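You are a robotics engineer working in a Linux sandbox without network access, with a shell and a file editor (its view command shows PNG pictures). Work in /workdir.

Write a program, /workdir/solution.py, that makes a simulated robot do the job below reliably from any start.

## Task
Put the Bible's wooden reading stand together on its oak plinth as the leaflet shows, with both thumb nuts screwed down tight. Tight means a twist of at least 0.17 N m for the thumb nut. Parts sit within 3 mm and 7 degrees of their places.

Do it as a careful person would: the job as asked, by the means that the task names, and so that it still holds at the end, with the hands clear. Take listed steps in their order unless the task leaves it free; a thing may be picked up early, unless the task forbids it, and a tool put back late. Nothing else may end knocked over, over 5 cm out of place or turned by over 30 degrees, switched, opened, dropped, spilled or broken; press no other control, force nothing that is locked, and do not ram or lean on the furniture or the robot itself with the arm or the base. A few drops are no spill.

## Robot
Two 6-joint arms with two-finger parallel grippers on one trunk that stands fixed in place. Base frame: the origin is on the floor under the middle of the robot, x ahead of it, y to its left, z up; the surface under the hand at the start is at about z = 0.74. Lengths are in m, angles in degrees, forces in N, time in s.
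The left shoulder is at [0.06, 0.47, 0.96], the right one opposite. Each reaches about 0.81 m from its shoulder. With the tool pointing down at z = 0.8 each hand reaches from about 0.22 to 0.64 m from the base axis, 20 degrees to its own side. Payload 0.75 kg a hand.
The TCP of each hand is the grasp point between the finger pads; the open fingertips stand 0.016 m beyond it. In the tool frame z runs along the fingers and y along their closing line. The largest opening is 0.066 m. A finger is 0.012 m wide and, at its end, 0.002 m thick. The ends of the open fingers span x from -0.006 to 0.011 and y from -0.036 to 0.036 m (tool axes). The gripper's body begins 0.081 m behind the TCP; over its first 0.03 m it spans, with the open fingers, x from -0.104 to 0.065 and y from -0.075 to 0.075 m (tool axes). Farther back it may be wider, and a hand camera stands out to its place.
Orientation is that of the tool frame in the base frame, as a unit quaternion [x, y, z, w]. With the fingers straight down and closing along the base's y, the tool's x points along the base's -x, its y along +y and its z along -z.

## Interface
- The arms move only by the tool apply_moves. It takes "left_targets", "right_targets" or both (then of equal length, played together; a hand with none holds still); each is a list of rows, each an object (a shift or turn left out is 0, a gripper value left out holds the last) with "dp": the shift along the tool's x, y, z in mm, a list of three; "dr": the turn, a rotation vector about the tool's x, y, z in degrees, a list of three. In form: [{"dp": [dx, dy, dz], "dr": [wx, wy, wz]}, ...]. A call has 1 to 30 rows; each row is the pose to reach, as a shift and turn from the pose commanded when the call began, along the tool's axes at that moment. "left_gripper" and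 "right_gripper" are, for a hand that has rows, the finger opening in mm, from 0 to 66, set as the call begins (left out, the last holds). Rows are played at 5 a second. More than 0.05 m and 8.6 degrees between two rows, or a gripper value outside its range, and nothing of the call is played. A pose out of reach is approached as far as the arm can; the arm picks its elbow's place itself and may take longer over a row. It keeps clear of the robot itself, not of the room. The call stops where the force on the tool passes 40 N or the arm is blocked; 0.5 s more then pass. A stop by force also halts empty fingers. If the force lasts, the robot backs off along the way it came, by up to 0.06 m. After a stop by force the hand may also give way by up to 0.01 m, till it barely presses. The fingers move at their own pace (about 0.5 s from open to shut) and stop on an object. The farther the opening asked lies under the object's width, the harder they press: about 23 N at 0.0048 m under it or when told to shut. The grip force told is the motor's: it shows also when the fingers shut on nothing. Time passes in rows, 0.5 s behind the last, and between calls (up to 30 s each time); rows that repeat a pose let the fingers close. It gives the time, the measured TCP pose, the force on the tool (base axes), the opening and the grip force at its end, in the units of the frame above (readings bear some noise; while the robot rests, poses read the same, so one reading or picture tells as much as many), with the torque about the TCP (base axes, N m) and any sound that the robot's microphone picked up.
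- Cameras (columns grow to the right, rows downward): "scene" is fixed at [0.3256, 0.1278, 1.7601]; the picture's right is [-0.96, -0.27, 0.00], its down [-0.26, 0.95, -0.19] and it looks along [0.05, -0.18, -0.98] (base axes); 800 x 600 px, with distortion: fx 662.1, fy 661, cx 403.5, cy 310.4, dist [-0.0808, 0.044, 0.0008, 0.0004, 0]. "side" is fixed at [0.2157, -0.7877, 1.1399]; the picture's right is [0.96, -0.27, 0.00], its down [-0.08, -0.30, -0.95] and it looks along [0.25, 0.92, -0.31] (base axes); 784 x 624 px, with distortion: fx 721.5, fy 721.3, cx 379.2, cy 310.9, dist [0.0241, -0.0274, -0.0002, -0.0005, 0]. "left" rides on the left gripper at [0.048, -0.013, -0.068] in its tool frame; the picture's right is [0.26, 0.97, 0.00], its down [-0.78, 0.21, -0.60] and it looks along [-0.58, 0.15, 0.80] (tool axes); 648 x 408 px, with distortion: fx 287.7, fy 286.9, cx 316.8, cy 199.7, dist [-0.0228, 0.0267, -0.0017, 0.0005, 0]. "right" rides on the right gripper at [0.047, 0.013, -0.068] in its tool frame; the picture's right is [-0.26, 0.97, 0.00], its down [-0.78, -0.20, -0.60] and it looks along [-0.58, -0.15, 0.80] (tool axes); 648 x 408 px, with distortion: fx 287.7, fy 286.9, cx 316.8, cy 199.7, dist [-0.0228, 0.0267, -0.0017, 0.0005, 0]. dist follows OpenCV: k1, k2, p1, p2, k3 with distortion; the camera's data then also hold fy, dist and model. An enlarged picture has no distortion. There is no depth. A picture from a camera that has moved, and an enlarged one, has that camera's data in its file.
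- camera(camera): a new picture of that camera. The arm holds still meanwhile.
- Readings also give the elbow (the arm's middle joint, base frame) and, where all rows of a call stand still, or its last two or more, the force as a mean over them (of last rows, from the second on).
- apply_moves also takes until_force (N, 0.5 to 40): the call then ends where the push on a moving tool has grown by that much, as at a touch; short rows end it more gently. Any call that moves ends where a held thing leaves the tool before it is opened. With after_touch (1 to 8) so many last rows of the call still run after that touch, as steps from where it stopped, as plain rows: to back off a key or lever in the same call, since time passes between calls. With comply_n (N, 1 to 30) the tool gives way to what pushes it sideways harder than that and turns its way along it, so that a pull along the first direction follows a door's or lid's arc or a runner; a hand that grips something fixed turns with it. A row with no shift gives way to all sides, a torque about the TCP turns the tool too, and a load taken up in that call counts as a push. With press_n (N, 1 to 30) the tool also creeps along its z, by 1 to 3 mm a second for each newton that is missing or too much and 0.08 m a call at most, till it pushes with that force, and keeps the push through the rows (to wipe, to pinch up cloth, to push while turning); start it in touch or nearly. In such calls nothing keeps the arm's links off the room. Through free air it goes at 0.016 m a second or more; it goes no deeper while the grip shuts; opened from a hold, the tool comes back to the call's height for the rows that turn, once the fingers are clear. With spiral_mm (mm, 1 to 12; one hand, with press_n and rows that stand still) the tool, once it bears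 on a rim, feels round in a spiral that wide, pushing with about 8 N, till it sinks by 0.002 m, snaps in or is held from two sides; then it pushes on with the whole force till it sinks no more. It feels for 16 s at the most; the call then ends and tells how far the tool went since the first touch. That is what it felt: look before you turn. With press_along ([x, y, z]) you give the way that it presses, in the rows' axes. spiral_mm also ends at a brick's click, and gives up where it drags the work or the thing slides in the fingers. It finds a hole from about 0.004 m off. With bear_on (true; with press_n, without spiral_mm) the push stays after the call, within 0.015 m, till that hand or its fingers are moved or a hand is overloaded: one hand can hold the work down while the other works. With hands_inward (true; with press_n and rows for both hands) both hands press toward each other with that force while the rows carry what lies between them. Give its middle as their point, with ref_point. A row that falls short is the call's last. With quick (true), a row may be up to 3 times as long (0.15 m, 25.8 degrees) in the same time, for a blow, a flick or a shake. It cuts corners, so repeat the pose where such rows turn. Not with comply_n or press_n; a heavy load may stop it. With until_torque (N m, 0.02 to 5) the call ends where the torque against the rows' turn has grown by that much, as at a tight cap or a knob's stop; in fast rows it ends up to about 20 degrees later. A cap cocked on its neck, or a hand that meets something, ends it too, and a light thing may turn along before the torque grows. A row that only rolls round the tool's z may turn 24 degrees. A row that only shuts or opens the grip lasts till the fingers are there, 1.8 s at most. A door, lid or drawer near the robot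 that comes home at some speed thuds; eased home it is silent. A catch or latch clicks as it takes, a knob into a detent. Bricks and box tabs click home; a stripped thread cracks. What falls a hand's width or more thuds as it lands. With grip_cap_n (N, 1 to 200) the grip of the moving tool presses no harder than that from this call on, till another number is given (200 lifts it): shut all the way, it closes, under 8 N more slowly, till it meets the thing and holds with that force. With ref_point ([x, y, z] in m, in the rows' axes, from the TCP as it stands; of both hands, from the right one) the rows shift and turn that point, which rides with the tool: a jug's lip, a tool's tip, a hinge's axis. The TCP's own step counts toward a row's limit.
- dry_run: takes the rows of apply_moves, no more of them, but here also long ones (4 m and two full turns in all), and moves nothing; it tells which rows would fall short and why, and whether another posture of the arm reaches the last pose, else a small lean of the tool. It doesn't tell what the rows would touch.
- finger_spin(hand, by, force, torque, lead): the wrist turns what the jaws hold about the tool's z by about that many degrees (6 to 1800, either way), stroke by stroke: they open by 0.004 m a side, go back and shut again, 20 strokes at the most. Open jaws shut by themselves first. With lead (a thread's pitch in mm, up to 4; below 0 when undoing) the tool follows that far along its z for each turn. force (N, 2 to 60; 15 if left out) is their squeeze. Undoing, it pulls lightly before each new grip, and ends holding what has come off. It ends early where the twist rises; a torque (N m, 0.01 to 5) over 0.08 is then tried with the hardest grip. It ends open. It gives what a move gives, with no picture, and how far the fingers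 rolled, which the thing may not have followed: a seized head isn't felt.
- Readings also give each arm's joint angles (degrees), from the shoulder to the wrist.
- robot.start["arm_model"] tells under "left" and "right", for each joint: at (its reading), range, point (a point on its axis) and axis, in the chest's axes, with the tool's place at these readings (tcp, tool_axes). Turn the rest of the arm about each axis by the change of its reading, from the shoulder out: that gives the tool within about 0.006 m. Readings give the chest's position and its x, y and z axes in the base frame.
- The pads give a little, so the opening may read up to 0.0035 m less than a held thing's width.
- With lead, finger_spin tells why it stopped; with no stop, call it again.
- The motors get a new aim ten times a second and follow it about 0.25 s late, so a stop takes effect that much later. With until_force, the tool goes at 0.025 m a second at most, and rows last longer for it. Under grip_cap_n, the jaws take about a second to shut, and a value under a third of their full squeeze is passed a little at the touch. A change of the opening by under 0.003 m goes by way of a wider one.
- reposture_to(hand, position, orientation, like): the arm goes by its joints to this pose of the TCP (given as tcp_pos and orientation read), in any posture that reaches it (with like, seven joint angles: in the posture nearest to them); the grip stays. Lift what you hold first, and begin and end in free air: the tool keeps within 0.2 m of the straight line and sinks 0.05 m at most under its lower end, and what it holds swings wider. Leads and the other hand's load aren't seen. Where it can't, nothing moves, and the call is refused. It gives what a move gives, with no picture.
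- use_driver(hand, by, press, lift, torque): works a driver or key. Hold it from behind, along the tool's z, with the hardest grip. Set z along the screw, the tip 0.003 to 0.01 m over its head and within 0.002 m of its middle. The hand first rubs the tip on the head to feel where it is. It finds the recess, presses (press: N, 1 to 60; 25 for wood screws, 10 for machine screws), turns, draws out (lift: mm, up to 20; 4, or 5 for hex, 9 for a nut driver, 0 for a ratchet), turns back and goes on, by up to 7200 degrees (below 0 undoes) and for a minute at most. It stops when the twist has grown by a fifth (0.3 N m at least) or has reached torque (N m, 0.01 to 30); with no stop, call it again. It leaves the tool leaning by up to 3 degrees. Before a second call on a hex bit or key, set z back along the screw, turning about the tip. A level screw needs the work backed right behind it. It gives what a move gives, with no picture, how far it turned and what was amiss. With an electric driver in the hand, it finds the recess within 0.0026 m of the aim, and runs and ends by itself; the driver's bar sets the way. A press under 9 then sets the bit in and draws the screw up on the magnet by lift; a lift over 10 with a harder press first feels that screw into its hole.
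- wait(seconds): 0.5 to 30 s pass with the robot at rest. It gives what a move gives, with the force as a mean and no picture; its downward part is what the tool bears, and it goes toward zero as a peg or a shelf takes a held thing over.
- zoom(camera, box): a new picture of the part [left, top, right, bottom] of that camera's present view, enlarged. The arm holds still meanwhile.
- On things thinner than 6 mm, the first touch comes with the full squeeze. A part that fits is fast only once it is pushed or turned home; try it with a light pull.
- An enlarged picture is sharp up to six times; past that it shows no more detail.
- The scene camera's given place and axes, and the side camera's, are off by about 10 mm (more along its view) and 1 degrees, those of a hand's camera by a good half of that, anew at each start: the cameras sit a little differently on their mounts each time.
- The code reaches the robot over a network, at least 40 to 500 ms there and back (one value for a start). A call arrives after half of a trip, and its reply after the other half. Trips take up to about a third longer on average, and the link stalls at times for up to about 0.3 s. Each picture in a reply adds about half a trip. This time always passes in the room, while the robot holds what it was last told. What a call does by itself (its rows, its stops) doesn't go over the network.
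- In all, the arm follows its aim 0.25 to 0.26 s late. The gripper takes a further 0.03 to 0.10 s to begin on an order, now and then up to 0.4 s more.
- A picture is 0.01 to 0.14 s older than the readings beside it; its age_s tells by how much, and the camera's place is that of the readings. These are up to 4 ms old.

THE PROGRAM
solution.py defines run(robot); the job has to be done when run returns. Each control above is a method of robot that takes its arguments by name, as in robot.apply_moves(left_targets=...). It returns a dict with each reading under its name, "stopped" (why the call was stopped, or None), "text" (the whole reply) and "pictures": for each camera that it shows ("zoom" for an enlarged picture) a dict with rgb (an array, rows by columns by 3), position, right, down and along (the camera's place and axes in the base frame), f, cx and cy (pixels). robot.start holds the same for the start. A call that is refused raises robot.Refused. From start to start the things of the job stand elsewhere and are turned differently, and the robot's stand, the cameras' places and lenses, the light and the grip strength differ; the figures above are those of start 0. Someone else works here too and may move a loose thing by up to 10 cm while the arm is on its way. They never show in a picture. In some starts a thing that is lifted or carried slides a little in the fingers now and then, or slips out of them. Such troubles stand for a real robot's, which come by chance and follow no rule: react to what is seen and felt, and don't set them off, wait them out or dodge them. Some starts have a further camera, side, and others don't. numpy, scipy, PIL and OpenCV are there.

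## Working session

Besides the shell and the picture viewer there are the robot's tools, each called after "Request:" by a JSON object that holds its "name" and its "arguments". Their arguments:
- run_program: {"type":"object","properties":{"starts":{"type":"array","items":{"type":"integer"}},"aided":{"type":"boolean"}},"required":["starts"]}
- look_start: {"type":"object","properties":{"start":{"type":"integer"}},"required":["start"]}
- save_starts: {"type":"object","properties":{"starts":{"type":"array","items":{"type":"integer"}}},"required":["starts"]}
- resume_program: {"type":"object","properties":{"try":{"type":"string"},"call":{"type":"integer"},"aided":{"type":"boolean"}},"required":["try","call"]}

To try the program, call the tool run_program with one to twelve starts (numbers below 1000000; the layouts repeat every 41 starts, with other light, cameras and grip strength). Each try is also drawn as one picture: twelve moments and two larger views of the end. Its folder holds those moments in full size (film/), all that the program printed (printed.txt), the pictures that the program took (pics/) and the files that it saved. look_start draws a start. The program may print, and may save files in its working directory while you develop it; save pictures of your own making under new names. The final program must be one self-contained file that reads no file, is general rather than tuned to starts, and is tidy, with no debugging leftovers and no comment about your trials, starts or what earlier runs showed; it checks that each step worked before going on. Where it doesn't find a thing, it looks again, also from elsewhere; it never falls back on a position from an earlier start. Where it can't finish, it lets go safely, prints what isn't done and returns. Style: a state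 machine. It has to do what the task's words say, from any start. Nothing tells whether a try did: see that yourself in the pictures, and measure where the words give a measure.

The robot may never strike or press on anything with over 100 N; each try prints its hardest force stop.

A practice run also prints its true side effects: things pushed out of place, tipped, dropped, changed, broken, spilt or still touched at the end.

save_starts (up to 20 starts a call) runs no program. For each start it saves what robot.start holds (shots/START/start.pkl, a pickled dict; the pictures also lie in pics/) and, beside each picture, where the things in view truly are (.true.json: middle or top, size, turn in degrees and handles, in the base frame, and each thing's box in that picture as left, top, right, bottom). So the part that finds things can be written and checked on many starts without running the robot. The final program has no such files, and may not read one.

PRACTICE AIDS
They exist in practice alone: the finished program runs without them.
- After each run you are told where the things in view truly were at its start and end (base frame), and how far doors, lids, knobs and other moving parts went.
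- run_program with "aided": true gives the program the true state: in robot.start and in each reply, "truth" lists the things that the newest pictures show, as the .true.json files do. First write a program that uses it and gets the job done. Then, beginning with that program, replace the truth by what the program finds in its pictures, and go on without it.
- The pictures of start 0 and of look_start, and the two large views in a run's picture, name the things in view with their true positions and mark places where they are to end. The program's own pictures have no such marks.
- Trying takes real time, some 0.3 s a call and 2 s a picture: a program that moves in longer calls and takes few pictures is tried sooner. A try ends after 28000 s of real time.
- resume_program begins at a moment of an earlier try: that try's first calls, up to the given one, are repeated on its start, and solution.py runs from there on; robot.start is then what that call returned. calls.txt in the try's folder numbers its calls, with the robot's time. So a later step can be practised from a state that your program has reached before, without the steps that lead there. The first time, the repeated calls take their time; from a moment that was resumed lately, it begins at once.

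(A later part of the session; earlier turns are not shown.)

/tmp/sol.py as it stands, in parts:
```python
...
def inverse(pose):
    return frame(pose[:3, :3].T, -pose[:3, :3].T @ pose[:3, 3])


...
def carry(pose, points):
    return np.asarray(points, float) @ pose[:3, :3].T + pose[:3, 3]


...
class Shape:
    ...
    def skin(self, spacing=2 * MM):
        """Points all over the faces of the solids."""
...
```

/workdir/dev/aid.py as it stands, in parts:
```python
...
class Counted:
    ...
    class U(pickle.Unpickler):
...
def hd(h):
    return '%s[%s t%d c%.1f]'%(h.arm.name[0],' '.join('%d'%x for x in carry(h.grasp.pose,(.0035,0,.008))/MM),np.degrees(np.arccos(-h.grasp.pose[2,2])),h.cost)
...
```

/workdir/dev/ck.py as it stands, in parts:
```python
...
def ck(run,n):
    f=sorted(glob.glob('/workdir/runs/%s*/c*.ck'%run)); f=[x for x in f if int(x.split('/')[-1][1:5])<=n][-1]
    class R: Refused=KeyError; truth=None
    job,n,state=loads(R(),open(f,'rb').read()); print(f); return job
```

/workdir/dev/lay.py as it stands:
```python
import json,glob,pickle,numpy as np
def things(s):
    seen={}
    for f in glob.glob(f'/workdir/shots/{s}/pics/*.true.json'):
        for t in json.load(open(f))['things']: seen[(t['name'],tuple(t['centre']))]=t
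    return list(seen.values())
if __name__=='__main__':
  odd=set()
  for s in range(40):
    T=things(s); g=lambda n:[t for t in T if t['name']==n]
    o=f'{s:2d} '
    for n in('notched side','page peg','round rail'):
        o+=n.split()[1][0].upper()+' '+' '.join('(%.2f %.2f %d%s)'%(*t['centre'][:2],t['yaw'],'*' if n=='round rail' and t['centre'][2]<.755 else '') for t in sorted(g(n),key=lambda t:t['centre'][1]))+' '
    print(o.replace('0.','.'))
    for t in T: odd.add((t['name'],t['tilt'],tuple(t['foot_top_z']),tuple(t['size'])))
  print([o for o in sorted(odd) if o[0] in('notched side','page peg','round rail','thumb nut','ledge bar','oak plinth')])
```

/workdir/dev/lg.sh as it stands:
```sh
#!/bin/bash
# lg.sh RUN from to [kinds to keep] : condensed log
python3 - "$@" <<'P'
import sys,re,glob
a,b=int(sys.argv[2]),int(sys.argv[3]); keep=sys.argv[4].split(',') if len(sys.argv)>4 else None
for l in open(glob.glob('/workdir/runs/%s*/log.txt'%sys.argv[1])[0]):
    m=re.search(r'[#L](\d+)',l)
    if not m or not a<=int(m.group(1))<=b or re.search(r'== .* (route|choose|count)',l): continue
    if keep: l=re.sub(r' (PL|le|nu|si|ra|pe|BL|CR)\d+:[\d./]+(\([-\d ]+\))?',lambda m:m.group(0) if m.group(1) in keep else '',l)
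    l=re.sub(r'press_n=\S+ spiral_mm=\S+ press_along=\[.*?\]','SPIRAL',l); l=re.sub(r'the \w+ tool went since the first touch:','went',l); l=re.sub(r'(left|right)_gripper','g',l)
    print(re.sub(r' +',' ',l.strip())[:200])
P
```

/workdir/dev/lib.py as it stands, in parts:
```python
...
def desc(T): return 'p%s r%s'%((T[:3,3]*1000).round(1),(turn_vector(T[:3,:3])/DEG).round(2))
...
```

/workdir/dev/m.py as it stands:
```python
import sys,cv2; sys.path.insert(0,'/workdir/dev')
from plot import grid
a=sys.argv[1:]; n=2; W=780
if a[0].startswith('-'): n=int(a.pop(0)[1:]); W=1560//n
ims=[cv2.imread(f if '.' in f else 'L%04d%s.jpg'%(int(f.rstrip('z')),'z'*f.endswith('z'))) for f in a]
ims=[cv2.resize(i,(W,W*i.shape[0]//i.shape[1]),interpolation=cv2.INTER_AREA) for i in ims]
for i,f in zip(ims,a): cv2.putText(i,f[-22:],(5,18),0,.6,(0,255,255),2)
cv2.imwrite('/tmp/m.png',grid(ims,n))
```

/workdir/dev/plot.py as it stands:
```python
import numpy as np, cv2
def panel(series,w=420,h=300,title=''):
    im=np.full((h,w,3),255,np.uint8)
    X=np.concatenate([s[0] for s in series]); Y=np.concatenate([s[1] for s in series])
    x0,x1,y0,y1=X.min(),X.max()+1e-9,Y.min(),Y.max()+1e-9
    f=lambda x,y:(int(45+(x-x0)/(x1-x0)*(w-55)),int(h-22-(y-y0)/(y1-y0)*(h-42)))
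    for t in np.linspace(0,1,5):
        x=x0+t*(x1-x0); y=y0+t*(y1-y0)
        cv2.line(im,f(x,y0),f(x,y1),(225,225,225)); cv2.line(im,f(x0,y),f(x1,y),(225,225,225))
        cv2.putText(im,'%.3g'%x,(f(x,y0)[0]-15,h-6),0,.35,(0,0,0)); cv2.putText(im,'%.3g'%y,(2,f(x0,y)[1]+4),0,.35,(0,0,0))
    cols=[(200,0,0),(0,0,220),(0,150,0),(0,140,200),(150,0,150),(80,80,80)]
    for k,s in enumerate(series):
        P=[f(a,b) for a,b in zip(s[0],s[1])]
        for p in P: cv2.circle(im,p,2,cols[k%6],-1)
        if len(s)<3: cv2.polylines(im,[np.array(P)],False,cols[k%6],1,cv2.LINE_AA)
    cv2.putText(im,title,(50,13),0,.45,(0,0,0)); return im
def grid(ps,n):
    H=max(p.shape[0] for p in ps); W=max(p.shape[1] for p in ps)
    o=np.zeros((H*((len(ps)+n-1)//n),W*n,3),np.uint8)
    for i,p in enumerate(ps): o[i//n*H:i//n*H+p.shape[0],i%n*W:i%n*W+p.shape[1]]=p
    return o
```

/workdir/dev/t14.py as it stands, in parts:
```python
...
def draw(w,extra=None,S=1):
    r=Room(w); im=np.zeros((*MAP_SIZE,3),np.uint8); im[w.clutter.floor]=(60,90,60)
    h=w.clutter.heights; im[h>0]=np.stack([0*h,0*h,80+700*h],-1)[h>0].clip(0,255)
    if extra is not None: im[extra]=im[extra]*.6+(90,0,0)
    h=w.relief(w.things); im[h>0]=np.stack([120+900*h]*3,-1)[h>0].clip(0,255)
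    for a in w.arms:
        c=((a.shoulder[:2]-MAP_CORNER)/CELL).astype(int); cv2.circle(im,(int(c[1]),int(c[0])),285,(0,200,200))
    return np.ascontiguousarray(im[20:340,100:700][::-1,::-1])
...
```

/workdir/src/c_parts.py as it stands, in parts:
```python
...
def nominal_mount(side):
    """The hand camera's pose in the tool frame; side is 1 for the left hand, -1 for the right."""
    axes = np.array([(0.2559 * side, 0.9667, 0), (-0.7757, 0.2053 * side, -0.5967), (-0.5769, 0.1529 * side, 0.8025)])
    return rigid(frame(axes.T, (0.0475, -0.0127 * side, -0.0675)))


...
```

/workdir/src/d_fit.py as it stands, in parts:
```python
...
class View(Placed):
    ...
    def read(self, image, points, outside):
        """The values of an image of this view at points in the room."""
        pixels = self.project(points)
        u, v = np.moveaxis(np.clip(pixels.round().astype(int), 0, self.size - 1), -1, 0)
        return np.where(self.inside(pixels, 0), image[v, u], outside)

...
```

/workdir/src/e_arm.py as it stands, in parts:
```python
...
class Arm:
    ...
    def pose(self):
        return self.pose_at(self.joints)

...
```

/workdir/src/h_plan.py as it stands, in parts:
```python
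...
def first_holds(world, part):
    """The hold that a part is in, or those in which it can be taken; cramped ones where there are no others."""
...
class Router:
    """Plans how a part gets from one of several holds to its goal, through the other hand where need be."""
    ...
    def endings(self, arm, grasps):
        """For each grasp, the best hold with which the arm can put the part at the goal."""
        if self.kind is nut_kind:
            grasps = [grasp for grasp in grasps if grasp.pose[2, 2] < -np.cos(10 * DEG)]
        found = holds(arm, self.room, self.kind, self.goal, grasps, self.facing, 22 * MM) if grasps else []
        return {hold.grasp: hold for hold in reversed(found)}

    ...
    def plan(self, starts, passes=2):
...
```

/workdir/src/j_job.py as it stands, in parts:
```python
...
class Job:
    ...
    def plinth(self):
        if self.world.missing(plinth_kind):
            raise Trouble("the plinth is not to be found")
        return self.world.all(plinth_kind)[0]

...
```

```bash
cd /workdir; dev/lg.sh 032_start37 0 40 | cut -c1-250; dev/lg.sh 032_start37 112 158 le,PL | cut -c1-250; sed -n 125p runs/032_start37/log.txt
```

```text
== #0 0s/0s wake
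#1 4s n15 l [ 320.4 581.8 1034.5] F[10 3 4] o65.9 tz0.02
#2 8s n20 r [ 320.1 -579.8 1033.7] F[10 -4 5] o65.9 tz-0.05
== #2 8s/5s survey
#18 25s n14 l [357.6 200. 995.8] F[-9 8 -2] o65.9 tz-0.01
#19 27s n2 l [359.2 199.2 995.5] F[-8 8 -4] o20.3 tz0.02 g=20.0
#21 29s n2 l [359.3 198.9 995.7] F[-6 6 -3] o65.9 tz0.01 g=66.0
L23 l ok 1.5s PL89:0.89/1.0(-2 -8 0) BL109:0.80/0.9 pe98:0.83/0.7(-5 -7 -0) pe80:0.89/0.7(-6 -7 -0) ra248:0.87/0.8(-1 -10 -12) ra214:0.91/0.8(-2 -9 -12)
L24 l ok 1.9s PL89:0.88/1.0(-2 -8 0) BL109:0.84/0.9 pe94:0.83/0.6(-4 -7 -0) pe75:0.89/0.7(-6 -6 -0) ra248:0.87/0.8(-1 -10 -12) ra213:0.91/0.8(-2 -9 -12)
#25 34s n12 l [ 377.4 515.1 1015. ] F[12 2 3] o65.9 tz-0.04
L26 l ok 1.7s BL12:0.92/1.0 ra84:0.45/0.8(-1 -10 -12) ra68:0.43/0.9(-2 -9 -12) CR40:0.58/0.9
L27 l ok 1.2s BL14:0.96/1.0 ra89:0.68/0.7(-1 -6 -12) ra79:0.79/0.7(-2 -6 -12) CR59:0.64/0.9
#28 37s n4 l [ 336.1 583.3 1044.1] F[9 4 1] o65.9 tz0.03
#29 41s n16 r [ 358.4 -151. 997. ] F[-10 -10 -4] o65.9 tz0.00
#30 42s n2 r [ 359.3 -150.7 997.2] F[-7 -8 -3] o20.3 tz0.02 g=20.0
#32 44s n2 r [ 359.4 -150.8 997.3] F[-6 -6 -2] o65.9 tz0.02 g=66.0
L34 r ok 1.5s PL467:0.92/1.0(-1 -10 0) BL68:0.82/0.9 le263:0.79/0.8(-2 -11 0) ra110:0.89/0.8(-0 -3 -12) CR93:0.93/1.0
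L35 r ok 1.7s PL467:0.92/1.0(-1 -10 0) BL68:0.82/0.9 le263:0.79/0.8(-2 -11 0) ra109:0.89/0.9(-0 -3 -12) CR94:0.92/1.0
#36 48s n10 r [ 301.2 -413.3 1004.9] F[9 4 4] o65.9 tz-0.06
L37 r ok 1.3s PL153:0.95/0.9(-1 -10 0) le205:0.81/0.8(-2 -11 0)
L38 r ok 0.9s PL153:0.95/0.9(-1 -10 0) le204:0.80/0.8(-2 -11 0)
== #38 48s/75s make_way
== #38 48s/75s approach le r[-3 0 10 t0 c1.5]
#39 55s n14 r [ 350.8 -162.7 814.6] F[-7 -7 3] o56.2 tz-0.12 g=56.0
L40 r ok 1.8s PL185:0.85/0.9(-0 -10 0) BL100:0.74/0.9 si17:0.69/1.0(-1 -9 -0) le184:0.87/0.8(-2 -12 0) nu30:0.13/0.9(9 -4 0) ra40:0.31/0.6(-0 -3 -12) ra40:0.24/0.6(-2 -6 -12)
== #40 55s/80s pick le
#112 141s n2 r [ 375.2 -223.6 806.9] F[7 5 0] o37.4 tz0.03
#113 142s n2 r [ 373.2 -225.1 804.1] F[-8 -6 2] o37.4 tz-0.06
#114 143s n2 r [ 374.2 -224.4 803.5] F[-7 -5 2] o37.4 tz-0.05
#115 144s n2 r [ 375.9 -223.5 803.7] F[ 4 4 -3] o37.4 tz-0.02
#116 145s n2 r [ 376.3 -223.7 805.9] F[ 9 7 -8] o37.4 tz0.02
#117 146s n4 r [ 374. -224.1 797. ] F[-5 -3 3] o37.4 tz0.01
#118 148s n4 r [ 374.9 -223.8 790.4] F[1 2 4] o37.4 tz-0.09
#119 149s n4 r [ 374.4 -223.7 783.6] F[2 2 4] o37.4 tz-0.05
#120 151s n4 r [ 374. -223.7 777.5] F[-3 -2 8] o37.4 tz-0.11
#121 152s n4 r [ 374.1 -223.7 777. ] F[-7 -6 14] o37.4 tz-0.10
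#122 154s n3 r [ 375. -223.1 776.6] F[-4 -3 14] o37.4 tz0.05
L123 r ok 1.3s PL32:0.66/0.9(9 -17 0) le141:0.38/0.5(1 -12 1) HOLD p[ 0.6 0.1 19.1] r[ 0.33 -179.29 1.79]
#124 156s n6 r [ 374.4 -224.4 809.4] F[-1 0 -9] o37.4 tz-0.06
#125 157s n4 r [ 381.2 -225.5 810. ] F[-6 -4 0] o37.4 tz0.07
L127 r ok 2.1s PL225:0.81/1.0(1 -13 0) le192:0.53/0.8(2 -12 -0) HOLD p[ 0.1 0.4 19.5] r[ -0.04 -178.37 1.92]
#128 159s n2 r [ 377.1 -225. 808.8] F[11 9 -6] o37.4 tz0.02
#129 160s n2 r [ 376. -224.8 807.3] F[4 4 1] o37.4 tz-0.07
#130 162s n2 r [ 374.2 -225.8 803.2] F[-3 -3 2] o37.4 tz0.01
#131 162s n2 r [ 374. -226. 803.2] F[-7 -6 -1] o37.4 tz0.05
#132 164s n2 r [ 374.7 -225.3 803.7] F[-5 -5 -2] o37.4 tz-0.02
#133 165s n4 r [ 377.6 -223.1 801.9] F[-4 -4 12] o37.4 tz-0.01
#134 166s n2 r [ 377.6 -223.1 801.9] F[8 7 6] o37.4 tz-0.02
#135 175s n2 r [ 371.5 -226.9 776. ] F[2 1 4] o37.4 tz-0.02 SPIRAL went [-0.0054, -0.0044, -0.0256] | stopped in row 2 (right hand): it sank and bears again, or is held from two sides
L136 r ok 1.2s PL32:0.59/0.9(6 -13 0) le142:0.40/0.5(1 -12 -1) HOLD p[ 0.1 0.4 19.5] r[ -0.04 -178.37 1.92]
#137 177s n6 r [ 369.4 -228.9 806.8] F[ 0 0 -9] o37.4 tz-0.01
#138 179s n3 r [ 376.1 -227.2 808.2] F[-10 -7 1] o37.4 tz-0.02
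L140 r ok 2.2s PL246:0.82/0.9(2 -13 0) le195:0.53/0.9(2 -11 0) HOLD p[ 0.3 0.4 18.4] r[ -0.28 -177.89 1.88]
#141 181s n2 r [ 372.9 -227.6 806.6] F[11 8 -6] o37.4 tz-0.07
#142 182s n2 r [ 372.1 -227.7 806.1] F[ 9 6 -4] o37.4 tz0.00
#143 183s n2 r [ 370.1 -226.8 804.6] F[2 2 4] o37.4 tz0.00
#144 184s n2 r [ 371. -227.2 802.9] F[2 1 4] o37.4 tz-0.05
#145 185s n4 r [ 370.7 -227.5 796.4] F[-2 -1 4] o37.4 tz-0.03
#146 187s n4 r [ 371.1 -227.3 788.5] F[3 3 3] o37.4 tz-0.07
#147 188s n4 r [ 371. -227.3 781.9] F[3 2 4] o37.4 tz-0.03
#148 190s n4 r [ 370.9 -226.9 775.9] F[1 1 8] o37.4 tz-0.11
#149 191s n4 r [ 370.9 -226.8 775.6] F[-1 -2 15] o37.4 tz-0.07
#150 192s n3 r [ 370.9 -226.8 775.5] F[ 0 0 17] o37.4 tz-0.07
L151 r ok 1.0s PL32:0.61/0.9(3 -9 0) le144:0.40/0.5(2 -12 -0) HOLD p[ 0.3 0.4 18.4] r[ -0.28 -177.89 1.88]
#152 194s n2 r [ 369.4 -226.6 774.8] F[0 0 1] o47.2 tz-0.05 g=56.0 stopped in row 1 (right hand): the force on the tool passed its limit at 40 N (the readings are from after the stop)
#153 196s n7 r [ 372. -228.4 832.3] F[-1 0 -8] o47.2 tz0.02
L155 r ok 2.3s PL311:0.81/0.9(2 -11 0) le224:0.50/0.8(2 -12 -1)
== #155 196s/219s check le
== #155 196s/219s approach nu r[-1 0 13 t25 c3.1]
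#156 204s n30 r [ 333.4 -142.7 818.4] F[-5 -8 2] o42.1 tz0.01 g=42.0
#157 207s n14 r [ 308.9 -108.7 813.3] F[ -9 -11 2] o42.1 tz-0.02 g=42.0
L158 r ok 2.0s
== #158 207s/227s approach nu r[-3 0 12 t0 c0.0]
   #135 175s n2 r [ 371.5 -226.9  776. ] F[2 1 4] o37.4 tz-0.02 press_n=7 spiral_mm=3.5 press_along=[-0.04  0.01  1.  ] the right tool went since the first touch: [-0.0054, -0.0044, -0.0256] | stopped in row 2 (right hand): it sank and bears again, or is held from two sides
```

```bash
cd /workdir/runs/032_start37; python3 ../../dev/m.py -2 L0514.jpg L0514z.jpg L0518.jpg L0686.jpg
```

```text
(no output)
```

View /tmp/m.png

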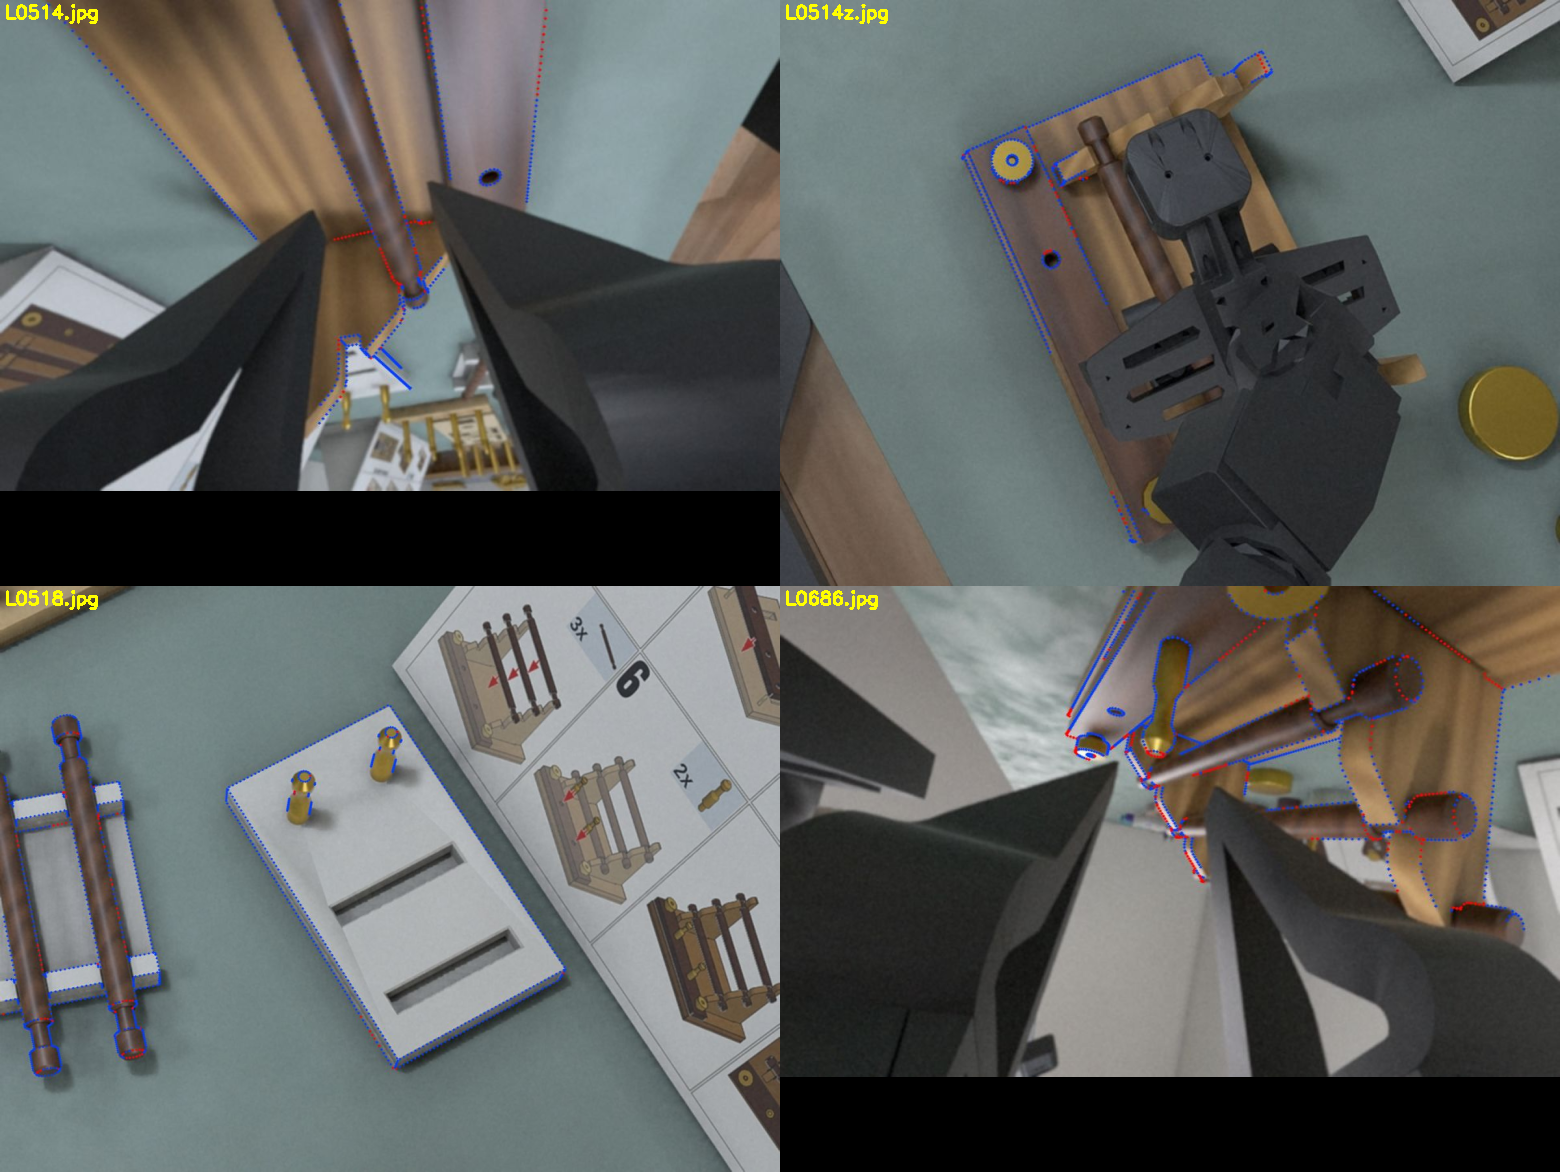

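```bash
cd /workdir/runs/032_start37; python3 ../../dev/m.py -2 L0123.jpg L0127.jpg L0155.jpg L0155z.jpg
```

```text
(no output)
```

View /tmp/m.png

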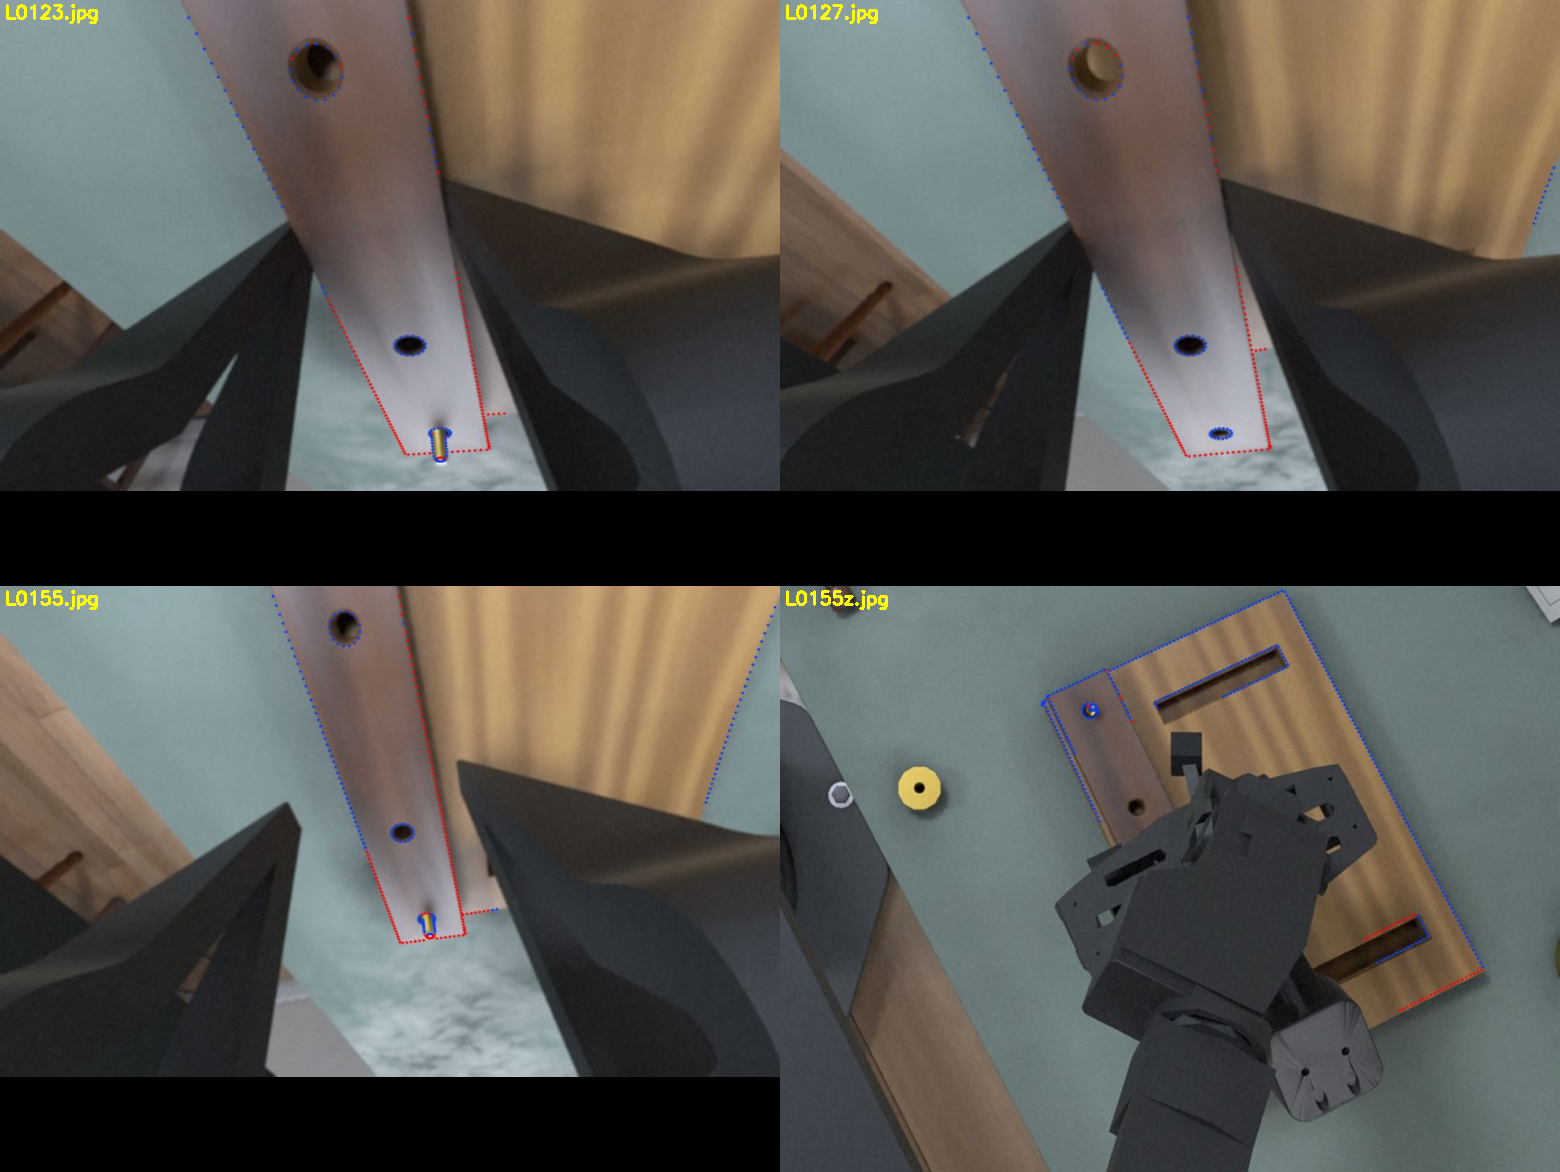

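```bash
cd /workdir; grep -h "^==" runs/032_start35/log.txt | grep -v "route\|choose" | cut -c1-150 | head -60; dev/lg.sh 032_start35 405 426 si,PL | cut -c1-200; cat dev/ck.py dev/rl.py dev/t13.py
```

```text
== #0 0s/0s wake 
== #2 8s/5s survey 
== #37 49s/80s make_way 
== #37 49s/84s approach ra r[99 0 2 t0 c5.5]
== #39 60s/90s pick ra
== #47 68s/98s lay_down ra
== #56 82s/110s make_way ra
== #56 82s/111s approach le r[-3 0 10 t0 c0.0]
== #59 88s/116s pick le
== #67 97s/123s lay_down le
== #75 110s/134s make_way le
== #75 110s/136s approach ra r[0 0 2 t0 c0.5]
== #77 115s/139s pick ra
== #87 126s/147s lay_down ra
== #95 139s/158s make_way ra
== #95 139s/158s slide 
== #125 170s/191s make_way 
== #125 170s/191s approach le r[-3 0 10 t0 c0.0]
== #127 177s/195s pick le
== #135 186s/201s insert le
== #171 227s/240s check le
== #171 227s/241s approach nu r[1 0 13 t25 c3.2]
== #173 232s/244s pick nu
== #181 240s/249s lay_down nu
== #190 253s/259s make_way nu
== #190 253s/260s approach nu r[-3 0 12 t0 c0.0]
== #192 255s/261s pick nu
== #201 265s/267s insert nu
== #214 280s/279s screw nu
== #272 392s/387s check nu
== #272 392s/387s recover nu
== #275 400s/390s search nu
== #285 400s/408s make_way nu
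== #285 400s/409s approach nu r[-1 0 13 t25 c2.3]
== #287 415s/413s pick nu
== #295 424s/420s lay_down nu
== #304 437s/428s make_way nu
== #304 437s/428s approach nu r[-3 0 12 t0 c0.0]
== #306 439s/430s pick nu
== #314 447s/435s insert nu
== #337 475s/460s screw nu
== #340 476s/466s recover nu
== #342 484s/469s search nu
== #350 484s/481s make_way nu
== #350 484s/481s screw nu
== #412 608s/595s check nu
== #412 608s/598s approach si l[0 15 55 t24 c1.3]
== #417 621s/604s pick si
== #425 629s/611s lay_down si
== #434 645s/624s make_way si
== #434 645s/624s approach si r[0 22 74 t0 c0.6]
== #439 659s/632s pick si
== #448 669s/639s recover si
== #449 671s/640s search si
== #456 671s/651s make_way si
== #456 671s/652s insert si
== #470 694s/673s recover si
== #472 697s/675s search si
== #479 697s/687s make_way si
== #479 697s/687s insert si
#405 602s n1 r [ 363.4 -334.9 793.3] F[-5 -3 -1] o23.2 tz0.40
#406 602s n1 r [ 363.2 -334.8 793.3] F[3 0 2] o23.2 tz0.28
#407 603s n1 r [ 363.2 -334.8 793.3] F[4 1 3] o23.4 tz0.40
#408 604s n1 r [ 363. -334.8 793.5] F[2 0 3] o23.4 tz0.37
#409 605s n2 r [ 363.3 -334.4 793.5] F[2 1 2] o36.4 tz0.06 g=36.0
#410 606s n2 r [ 363.4 -335.8 793.6] F[1 0 2] o42.4 tz-0.11 g=42.0
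#411 608s n5 r [ 362. -335.9 822.1] F[-1 0 -8] o42.4 tz0.04
L412 r ok 0.9s PL92:0.87/1.0(-1 3 0)
== #412 608s/595s check nu
== #412 608s/598s approach si l[0 15 55 t24 c1.3]
#413 612s n2 r [ 360.8 -336.3 831.6] F[ 1 1 -8] o42.4 tz-0.06
#414 615s n12 r [ 327.5 -584.4 1027.9] F[ 1 0 -8] o42.4 tz-0.01
#415 620s n20 l [570.4 128.9 867.8] F[-10 6 1] o31.9 tz0.08 g=32.0
#416 621s n2 l [573.5 128.7 851.7] F[-12 9 2] o31.9 tz0.07
L417 l ok 0.9s si132:0.79/1.0(1 6 0) si84:0.81/1.0(1 7 0)
== #417 621s/604s pick si
#418 623s n4 l [596.5 139.6 823.2] F[-18 12 2] o31.9 tz0.00
L419 l ok 0.9s si98:0.82/1.0(1 6 0) si57:0.80/1.0(1 7 0)
#420 624s n2 l [602.4 136.7 812.1] F[-20 14 2] o31.9 tz-0.02
#421 625s n2 l [605. 137.1 809.6] F[-19 13 2] o31.9 tz-0.09
#422 626s n2 l [605.9 136.5 807.6] F[-20 14 2] o31.9 tz-0.05
#423 627s n2 l [606.3 136.9 807.7] F[-20 14 2] o11.4 tz-0.03 g=0.0
#424 629s n6 l [604.5 137.1 825.9] F[ 3 -1 -8] o11.4 tz-0.05
L425 l ok 0.8s si31:0.82/0.8(2 7 -3) si84:0.82/1.0(1 6 1) HOLD p[ 0.6 12.6 66.7] r[-115.09 113.69 25.39]
== #425 629s/611s lay_down si
#426 632s n3 l [603.3 137.7 840.1] F[ 2 -1 -8] o11.4 tz-0.06
from t14 import *
from aid import loads,desc,hd,tell
def ck(run,n):
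    f=sorted(glob.glob('/workdir/runs/%s*/c*.ck'%run)); f=[x for x in f if int(x.split('/')[-1][1:5])<=n][-1]
    class R: Refused=KeyError; truth=None
    job,n,state=loads(R(),open(f,'rb').read()); print(f); return job
from aid import *
ims=[]
for n in sys.argv[2:]:
    w,arm,t=relook(sys.argv[1],int(n))
    for s in w.sights: ims.append(cv2.resize(tint(*s,S=1.2),(780,491)))
cv2.imwrite('/tmp/m.png',grid(ims,2))
from aid import *
from lay import things
import time
KD={'oak plinth':plinth_kind,**{k.name:k for k in(ledge_kind,nut_kind,side_kind,rail_kind,peg_kind,block_kind,cradle_kind)}}
class Rb:
    Refused=KeyError
    def __init__(s,st): s.start=st
    def camera(s,camera): return {'pictures':s.start['pictures']}
def make(s):
    st=pickle.load(open(f'/workdir/shots/{s}/start.pkl','rb')); job=Job(Rb(st)); w=job.world
    for t in things(s):
        if t['name'] in KD: w.add(KD[t['name']],tpose(t,t['name']!='round rail'))
    if not w.all(block_kind):
        sd=max(w.all(side_kind),key=lambda t:-t.pose[1,3]); w.add(block_kind,sd.pose@shift(-.065,0,-.006))
    for t in w.things:
        if t.kind in(side_kind,peg_kind): t.attach(w.all(block_kind)[0],IN_SEAT)
        if t.kind is rail_kind and t.pose[2,3]>.755 and w.all(cradle_kind): t.attach(w.all(cradle_kind)[0],IN_SEAT)
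    v=w.scene_view(); sl=Slack(v.pose[:3,3],10,1); v.slacks=[sl]; fit([(v,[Body(t.shape,t.pose) for t in w.things]+w.hiding())],30)
    w.clutter.carve(v,w.things,[])
    X,Y=CELL_PLACES[...,0],CELL_PLACES[...,1]; edge=X[w.clutter.floor].min()
    m=(X>edge+.01)&(((X<.53)&(Y<.29))|((X<.66)&(Y>-.3)&(Y<.29)))
    w.clutter.floor|=m; w.clutter.heights[m]=0; w.clutter.heights[(Y>.29)&(X<.68)]=np.minimum(w.clutter.heights[(Y>.29)&(X<.68)],.09)*((Y>.34)[(Y>.29)&(X<.68)])
    return job
def hd(h):
    return '%s[%s t%d c%.1f]'%(h.arm.name[0],' '.join('%d'%x for x in carry(h.grasp.pose,(.0035,0,.008))/MM),np.degrees(np.arccos(-h.grasp.pose[2,2])),h.cost)
if __name__=='__main__':
  for s in map(int,sys.argv[1:]):
    job=make(s); w=job.world; st=job.make_way; o=''; T0=time.time()
    if any(w.missing(k) for k in NEEDED): print(s,'missing',[k.name for k in NEEDED if w.missing(k)]); continue
    try:
      for it in range(150):
        n=st.__name__; p=job.part; t0=time.time()
        if n=='slide': job.plinth.put(job.way[1][-1]); o+=' SLIDE%s'%(job.plinth.pose[:2,3].round(2)); st=job.make_way
        elif n=='approach': h=job.plan.hold; p.carrier,p.local=h.arm,inverse(h.grasp.pose); h.arm.grasp=h.grasp; h.arm.joints=h.arm.joints_for(frame(DOWN,(.35,.3*h.arm.side,1))); o+='\n   %s %s'%(p.kind.name.split()[-1 if p.kind is not ledge_kind else 0],hd(h)); st=job.route
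        elif n=='hand_over': h=job.plan.taker; p.carrier,p.local=h.arm,inverse(h.grasp.pose); h.arm.grasp=h.grasp; o+=' >%s %.1f'%(hd(h),job.plan.cost); st=job.route
        elif n=='lay_down': p.carrier,p.local=None,job.spot; o+=' lay%s'%job.spot[:2,3].round(2); st=job.make_way
        elif n=='insert': p.carrier,p.local=job.plinth,STEPS[job.step][1]; job.seated[job.step]=p; o+=' in %.1f'%job.plan.cost; st=job.choose
        elif n=='inspect': break
        else: st=st()
        if time.time()-t0>3: o+=' (%s %.0fs)'%(n,time.time()-t0)
    except Trouble as e: o+=' TROUBLE %s'%e
    print(s,'%.0fs'%(time.time()-T0),o if len(sys.argv)<5 else ' '.join(x if 'TROUBLE' in x or 'SLIDE' in x else x.split()[0]+':'+''.join(c[0] for c in x.replace('>',' ').split() if c[:2] in('l[','r['))+('_' if 'lay' in x else '') for x in o.split('\n') if x.strip()))
```

```bash
cd /workdir; grep -h "^==" runs/032_start{0,2,37}/log.txt | grep " si" | grep "approach\|hand_over\|lay_down" | cut -c1-150; grep -h "HOLD" runs/032_start{0,2,37}/log.txt | grep -o "si[0-9]*:[0-9./]*([-0-9 ]*).*HOLD p\[[^]]*\] r\[[^]]*\]" | head -5; cat dev/lib.py
```

```text
== #325 494s/484s approach si l[0 -15 32 t36 c2.3]
== #339 517s/497s hand_over si r[0 44 98 t0 c1.9] at p[400.   30.7 815.1] r[  0.06 -28.28 177.54]
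== #375 598s/574s approach si l[0 -13 52 t36 c1.8]
== #387 624s/589s hand_over si r[0 22 74 t24 c1.7] at p[400.3  11.  812.2] r[   0.52    9.37 -179.1 ]
== #309 523s/488s approach si l[0 -15 32 t36 c1.9]
== #322 545s/504s hand_over si r[0 44 98 t0 c1.9] at p[400.2  30.9 814.4] r[  0.15 -28.06 177.18]
== #359 611s/558s approach si l[0 -10 66 t36 c1.8]
== #372 638s/574s hand_over si r[0 22 90 t24 c1.9] at p[400.2  14.4 797.7] r[   0.41    9.27 -179.25]
== #366 578s/567s approach si l[0 -15 32 t36 c2.0]
== #379 600s/581s hand_over si r[0 22 90 t11 c2.1] at p[400.1  12.9 813. ] r[   0.41   18.41 -178.25]
== #429 711s/691s approach si l[0 -10 66 t48 c2.0]
== #442 738s/706s hand_over si r[0 22 74 t24 c1.7] at p[400.2  20.3 807.8] r[   0.49   19.27 -178.42]
si37:0.77/0.9(7 1 1) si13:0.80/1.0(5 2 1) HOLD p[  0.  -22.5  36.4] r[-106.6  -106.3   -34.61]
si38:0.72/0.9(6 -0 -0) HOLD p[  0.  -22.4  36.6] r[-106.47 -106.47  -34.7 ]
si46:0.86/1.0(5 1 3) HOLD p[  0.1  39.8 105.3] r[127.1  126.73   0.29]
si53:0.74/1.0(6 1 -1) le227:0.81/0.5(7 -0 -2) nu126:0.90/0.8(8 -0 -1) nu57:0.92/0.9(6 1 -1) HOLD p[  0.1  39.7 104.8] r[126.82 127.18   0.29]
si54:0.77/1.0(6 1 -0) le210:0.81/0.5(7 -0 -2) nu104:0.90/0.9(8 -0 -1) nu57:0.91/1.0(6 1 -0) HOLD p[  0.1  40.1 104.8] r[126.81 126.95  -0.1 ]
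import glob,pickle,sys,os
sys.path.insert(0,'/workdir/dev')
exec(''.join(open(f).read() for f in sorted(glob.glob('/workdir/src/[a-z]_*.py'))))
from plot import panel,grid
np.set_printoptions(precision=3,suppress=True,linewidth=200)
def overlay(view,bodies,S=2,peaks=True,crop=False,gamma=.8):
    im=cv2.resize((255*(view.rgb[:,:,::-1]/255)**gamma).astype(np.uint8),None,fx=S,fy=S,interpolation=cv2.INTER_CUBIC)
    e=Edges(view,bodies,[],4)
    ag=(e.strengths*np.exp(-.5*(e.offsets/1.5)**2)).max(1) if len(e.points) else []
    for p,a in zip(e.pixels,ag):
        q=((p+.5)*S-.5)*16
        cv2.circle(im,(int(q[0]),int(q[1])),18,(255,60,0) if a>.4 else (0,0,255),-1,cv2.LINE_AA,4)
    if crop and len(e.points):
        lo=np.maximum((e.pixels.min(0)-15)*S,0).astype(int); hi=((e.pixels.max(0)+15)*S).astype(int); im=im[lo[1]:hi[1],lo[0]:hi[0]]
    return im
def load(f): return pickle.load(open(f,'rb'))[0]
def desc(T): return 'p%s r%s'%((T[:3,3]*1000).round(1),(turn_vector(T[:3,:3])/DEG).round(2))
def loadpng(f):
    import json
    p=json.load(open(f[:-4]+'.json')); p['rgb']=cv2.imread(f)[:,:,::-1]; return p
def ortho(view,T,xr,yr,S=6,step=10,gamma=.8):
    xs=np.arange(xr[0]*S,xr[1]*S)/S; ys=np.arange(yr[1]*S,yr[0]*S,-1)/S
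    X,Y=np.meshgrid(xs,ys); pts=carry(T,np.stack([X,Y,0*X],-1)*MM)
    o=np.ascontiguousarray((255*(view.sample(view.project(pts))[:,:,::-1]/255)**gamma).astype(np.uint8)); g=o.copy()
    for x in range(-300,301,step):
        cv2.line(g,((x-xr[0])*S,0),((x-xr[0])*S,9999),(255,0,0),1); cv2.line(g,(0,(yr[1]-x)*S),(9999,(yr[1]-x)*S),(255,0,0),1)
    o=cv2.addWeighted(o,.65,g,.35,0)
    for x in range(-300,301,step):
        cv2.putText(o,str(x),((x-xr[0])*S+2,12),0,.4,(0,0,160)); cv2.putText(o,str(x),(2,(yr[1]-x)*S-2),0,.4,(0,0,160))
    return o
def rays(view,step=2):
    u,v=np.meshgrid(np.arange(0,view.size[0],step),np.arange(0,view.size[1],step))
    K=np.array([[view.focal[0],0,view.centre[0]],[0,view.focal[1],view.centre[1]],[0,0,1]])
    n=cv2.undistortPoints(np.stack([u,v],-1).reshape(-1,1,2).astype(float),K,view.distortion).reshape(-1,2)
    return carry(view.pose,np.c_[n,np.ones(len(n))]),u.shape
def tint(view,bodies,S=1):
    t,sh=rays(view); r,m,n=cast(view.pose[:3,3],t,bodies); m=m.reshape(sh)
    im=overlay(view,bodies,S=S,gamma=.6); m=cv2.resize(m.astype(np.uint8),im.shape[1::-1],interpolation=cv2.INTER_NEAREST)
    im[m==BLACK]=im[m==BLACK]*.7+(0,0,70); return im
def toolR(yaw=0,tilt=0,az=0):
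    return turn(tilt*DEG*np.array([np.sin(az*DEG),-np.cos(az*DEG),0]))@about_z(yaw*DEG)@DOWN
def truth(r,name): return [t for t in r['truth'] if t['name']==name]
def tpose(t,foot=True): return flat_pose(*t['centre'][:2],t['foot_top_z'][0] if foot else t['centre'][2],t['yaw']*DEG)
```

```bash
cd /workdir/dev; cat > /tmp/a.py <<'E'
from ck import *
import time
job=ck('032_start35',412); w=job.world
print(job.plan.cost,job.plan.taker,job.spot, desc(job.plinth.pose), desc(job.part.pose))
starts=first_holds(w,job.part); print([hd(h) for h in starts[:12]],len(starts))
r=Router(w,job.part,job.plinth.pose@job.goal)
for arm in w.arms: print([hd(h) for h in sorted(r.endings(arm,side_kind.grasps).values(),key=lambda h:h.cost)][:14])
t=time.time(); print(r.plan(starts),time.time()-t)
print(len(side_kind.grasps))
for g in side_kind.grasps:
    d=min(np.linalg.norm(carry(inverse(g.pose),SIDE.skin(4*MM))-nominal_mount(s)[:3,3],axis=1).min() for s in(1,-1))
    g.d=d
print(np.histogram([g.d for g in side_kind.grasps],np.arange(0,.1,.01)))
for g in side_kind.grasps:
    p=(carry(g.pose,(.0035,0,.008))/MM).round()
    if tuple(p[1:]) in((22,74),(22,90),(44,98)) and g.pose[2,2]<-.7: print(p,int(np.degrees(np.arctan2(g.pose[1,2],-g.pose[2,2]))),g.pose[0,1],round(g.d*1000),round(g.cost,1),end=' | ')
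job=ck('032_start35',272); w=job.world
for t in w.all(nut_kind): print(desc(t.pose))
cv2.imwrite('/tmp/m.png',draw(w,job.keep_free))
E
PYTHONPATH=. python3 /tmp/a.py; cat t14.py | head -30
```

```text
from t13 import *
def draw(w,extra=None,S=1):
    r=Room(w); im=np.zeros((*MAP_SIZE,3),np.uint8); im[w.clutter.floor]=(60,90,60)
    h=w.clutter.heights; im[h>0]=np.stack([0*h,0*h,80+700*h],-1)[h>0].clip(0,255)
    if extra is not None: im[extra]=im[extra]*.6+(90,0,0)
    h=w.relief(w.things); im[h>0]=np.stack([120+900*h]*3,-1)[h>0].clip(0,255)
    for a in w.arms:
        c=((a.shoulder[:2]-MAP_CORNER)/CELL).astype(int); cv2.circle(im,(int(c[1]),int(c[0])),285,(0,200,200))
    return np.ascontiguousarray(im[20:340,100:700][::-1,::-1])
if __name__=='__main__':
  ims=[]
  for s in map(int,sys.argv[1:]):
    job=make(s); w=job.world; im=draw(w); cv2.putText(im,str(s),(5,25),0,.8,(0,255,255),2); ims.append(im)
    for t in w.things:
        if t.kind in HOLDERS: continue
        room=Room(w,without=[t]); H=[h for a in w.arms for h in holds(a,room,t.kind,t.pose)]
        if not H: print(s,t.kind.name,desc(t.pose),'NONE')
  cv2.imwrite('/tmp/m.png',grid(ims,3))Traceback (most recent call last):
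  File "/tmp/a.py", line 1, in <module>
    from ck import *
  File "/workdir/dev/ck.py", line 1, in <module>
    from t14 import *
  File "/workdir/dev/t14.py", line 1, in <module>
    from t13 import *
  File "/workdir/dev/t13.py", line 1, in <module>
    from aid import *
  File "/workdir/dev/aid.py", line 1, in <module>
    from lib import *
  File "/workdir/dev/lib.py", line 3, in <module>
    exec(''.join(open(f).read() for f in sorted(glob.glob('/workdir/src/[a-z]_*.py'))))
    ~~~~^^^^^^^^^^^^^^^^^^^^^^^^^^^^^^^^^^^^^^^^^^^^^^^^^^^^^^^^^^^^^^^^^^^^^^^^^^^^^^^
  File "<string>", line 6, in <module>
ModuleNotFoundError: No module named 'cv2'
```

```bash
cd /workdir/dev; echo $PYTHONPATH; cat > py <<'E'
#!/bin/bash
PYTHONPATH=/workdir/dev:$PYTHONPATH exec python3 "$@"
E
chmod +x py; ./py /tmp/a.py
```

```text
  File "/tmp/a.py", line 3, in <module>
    job=ck('032_start35',412); w=job.world
  File "/workdir/dev/ck.py", line 6, in ck
    job,n,state=loads(R(),open(f,'rb').read()); print(f); return job
                ~~~~~^^^^^^^^^^^^^^^^^^^^^^^^^
  File "/workdir/dev/aid.py", line 73, in loads
    return U(io.BytesIO(gzip.decompress(data))).load()
           ~~~~~~~~~~~~~~~~~~~~~~~~~~~~~~~~~~~~~~~~~^^
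AttributeError: Can't get attribute 'Refused' on <module '__main__' from '/tmp/a.py'>
```

```bash
cd /workdir/dev; python3 - <<'E'
s=open('aid.py').read()
s=s.replace("    return U(io.BytesIO","        def find_class(s,m,n): return KeyError if n=='Refused' else super().find_class(m,n)\n    return U(io.BytesIO")
open('aid.py','w').write(s)
E
./py /tmp/a.py
```

```text
/workdir/runs/032_start35/c0412_approach.ck
4.91051550006261 None [[-0.866 -0.5    0.     0.356]
 [ 0.5   -0.866  0.    -0.012]
 [ 0.     0.     1.     0.74 ]
 [ 0.     0.     0.     1.   ]] p[ 416.2 -227.7  740. ] r[  0.     0.   -87.24] p[589.2 135.5 746.1] r[  0.53   0.79 -88.89]
['l[0 15 55 t36 c1.1]', 'l[0 15 55 t24 c1.3]', 'l[0 -10 65 t24 c1.3]', 'l[0 22 74 t36 c1.4]', 'l[0 -13 52 t24 c1.6]', 'l[0 22 90 t36 c1.6]', 'l[0 15 35 t36 c1.6]', 'l[0 22 73 t48 c1.8]', 'l[0 22 90 t48 c1.9]', 'l[0 15 35 t24 c2.0]', 'l[0 42 75 t36 c2.1]', 'l[0 22 74 t24 c2.2]'] 28
[]
['r[0 22 74 t0 c1.0]', 'r[0 15 54 t24 c1.0]', 'r[0 22 74 t11 c1.1]', 'r[0 22 90 t0 c1.2]', 'r[0 22 74 t11 c1.3]', 'r[0 14 55 t11 c1.3]', 'r[0 22 74 t24 c1.3]', 'r[0 22 90 t11 c1.3]', 'r[0 22 74 t0 c1.4]', 'r[0 -10 66 t0 c1.4]', 'r[0 15 34 t24 c1.4]', 'r[0 15 55 t36 c1.4]', 'r[0 -10 66 t0 c1.5]', 'r[0 22 74 t11 c1.5]']
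None 1.6081135272979736
466
(array([  6,  60,  53,  68, 100,  77,  44,  50,   8]), array([0.  , 0.01, 0.02, 0.03, 0.04, 0.05, 0.06, 0.07, 0.08, 0.09]))
[ 0. 22. 74.] -36 1.0 47 1.2 | [ 0. 22. 74.] -24 1.0 38 1.0 | [ 0. 22. 74.] -12 1.0 27 0.8 | [ 0. 22. 74.] 0 1.0 16 0.6 | [ 0. 22. 74.] 12 1.0 18 0.8 | [ 0. 22. 74.] 24 1.0 30 1.0 | [ 0. 22. 74.] 36 1.0 43 1.2 | [ 0. 22. 90.] -36 1.0 47 1.4 | [ 0. 22. 90.] -24 1.0 39 1.2 | [ 0. 22. 90.] -12 1.0 30 1.0 | [ 0. 22. 90.] 0 1.0 29 0.8 | [ 0. 22. 90.] 12 1.0 34 1.0 | [ 0. 22. 90.] 24 1.0 43 1.2 | [ 0. 22. 90.] 36 1.0 54 1.4 | [ 0. 44. 98.] -36 1.0 69 2.2 | [ 0. 44. 98.] -24 1.0 61 2.0 | [ 0. 44. 98.] -12 1.0 53 1.8 | [ 0. 44. 98.] 0 1.0 47 1.6 | [ 0. 44. 98.] 12 1.0 45 1.8 | [ 0. 44. 98.] 24 1.0 45 2.0 | [ 0. 44. 98.] 36 1.0 48 2.2 | [ 0. 22. 74.] -36 -1.0 31 1.2 | [ 0. 22. 74.] -24 -1.0 43 1.0 | [ 0. 22. 74.] -12 -1.0 53 0.8 | [ 0. 22. 74.] 0 -1.0 59 0.6 | [ 0. 22. 74.] 12 -1.0 63 0.8 | [ 0. 22. 74.] 24 -1.0 61 1.0 | [ 0. 22. 74.] 36 -1.0 56 1.2 | [ 0. 22. 90.] -36 -1.0 43 1.4 | [ 0. 22. 90.] -24 -1.0 54 1.2 | [ 0. 22. 90.] -12 -1.0 65 1.0 | [ 0. 22. 90.] 0 -1.0 70 0.8 | [ 0. 22. 90.] 12 -1.0 73 1.0 | [ 0. 22. 90.] 24 -1.0 73 1.2 | [ 0. 22. 90.] 36 -1.0 67 1.4 | [ 0. 44. 98.] -36 -1.0 45 2.2 | [ 0. 44. 98.] -24 -1.0 49 2.0 | [ 0. 44. 98.] -12 -1.0 55 1.8 | [ 0. 44. 98.] 0 -1.0 61 1.6 | [ 0. 44. 98.] 12 -1.0 63 1.8 | [ 0. 44. 98.] 24 -1.0 62 2.0 | [ 0. 44. 98.] 36 -1.0 59 2.2 | /workdir/runs/032_start35/c0272_recover.ck
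p[ 355.4 -119.8  772.6] r[ -1.41   0.   -60.72]
p[306.8 139.6 740. ] r[0. 0. 0.]
```

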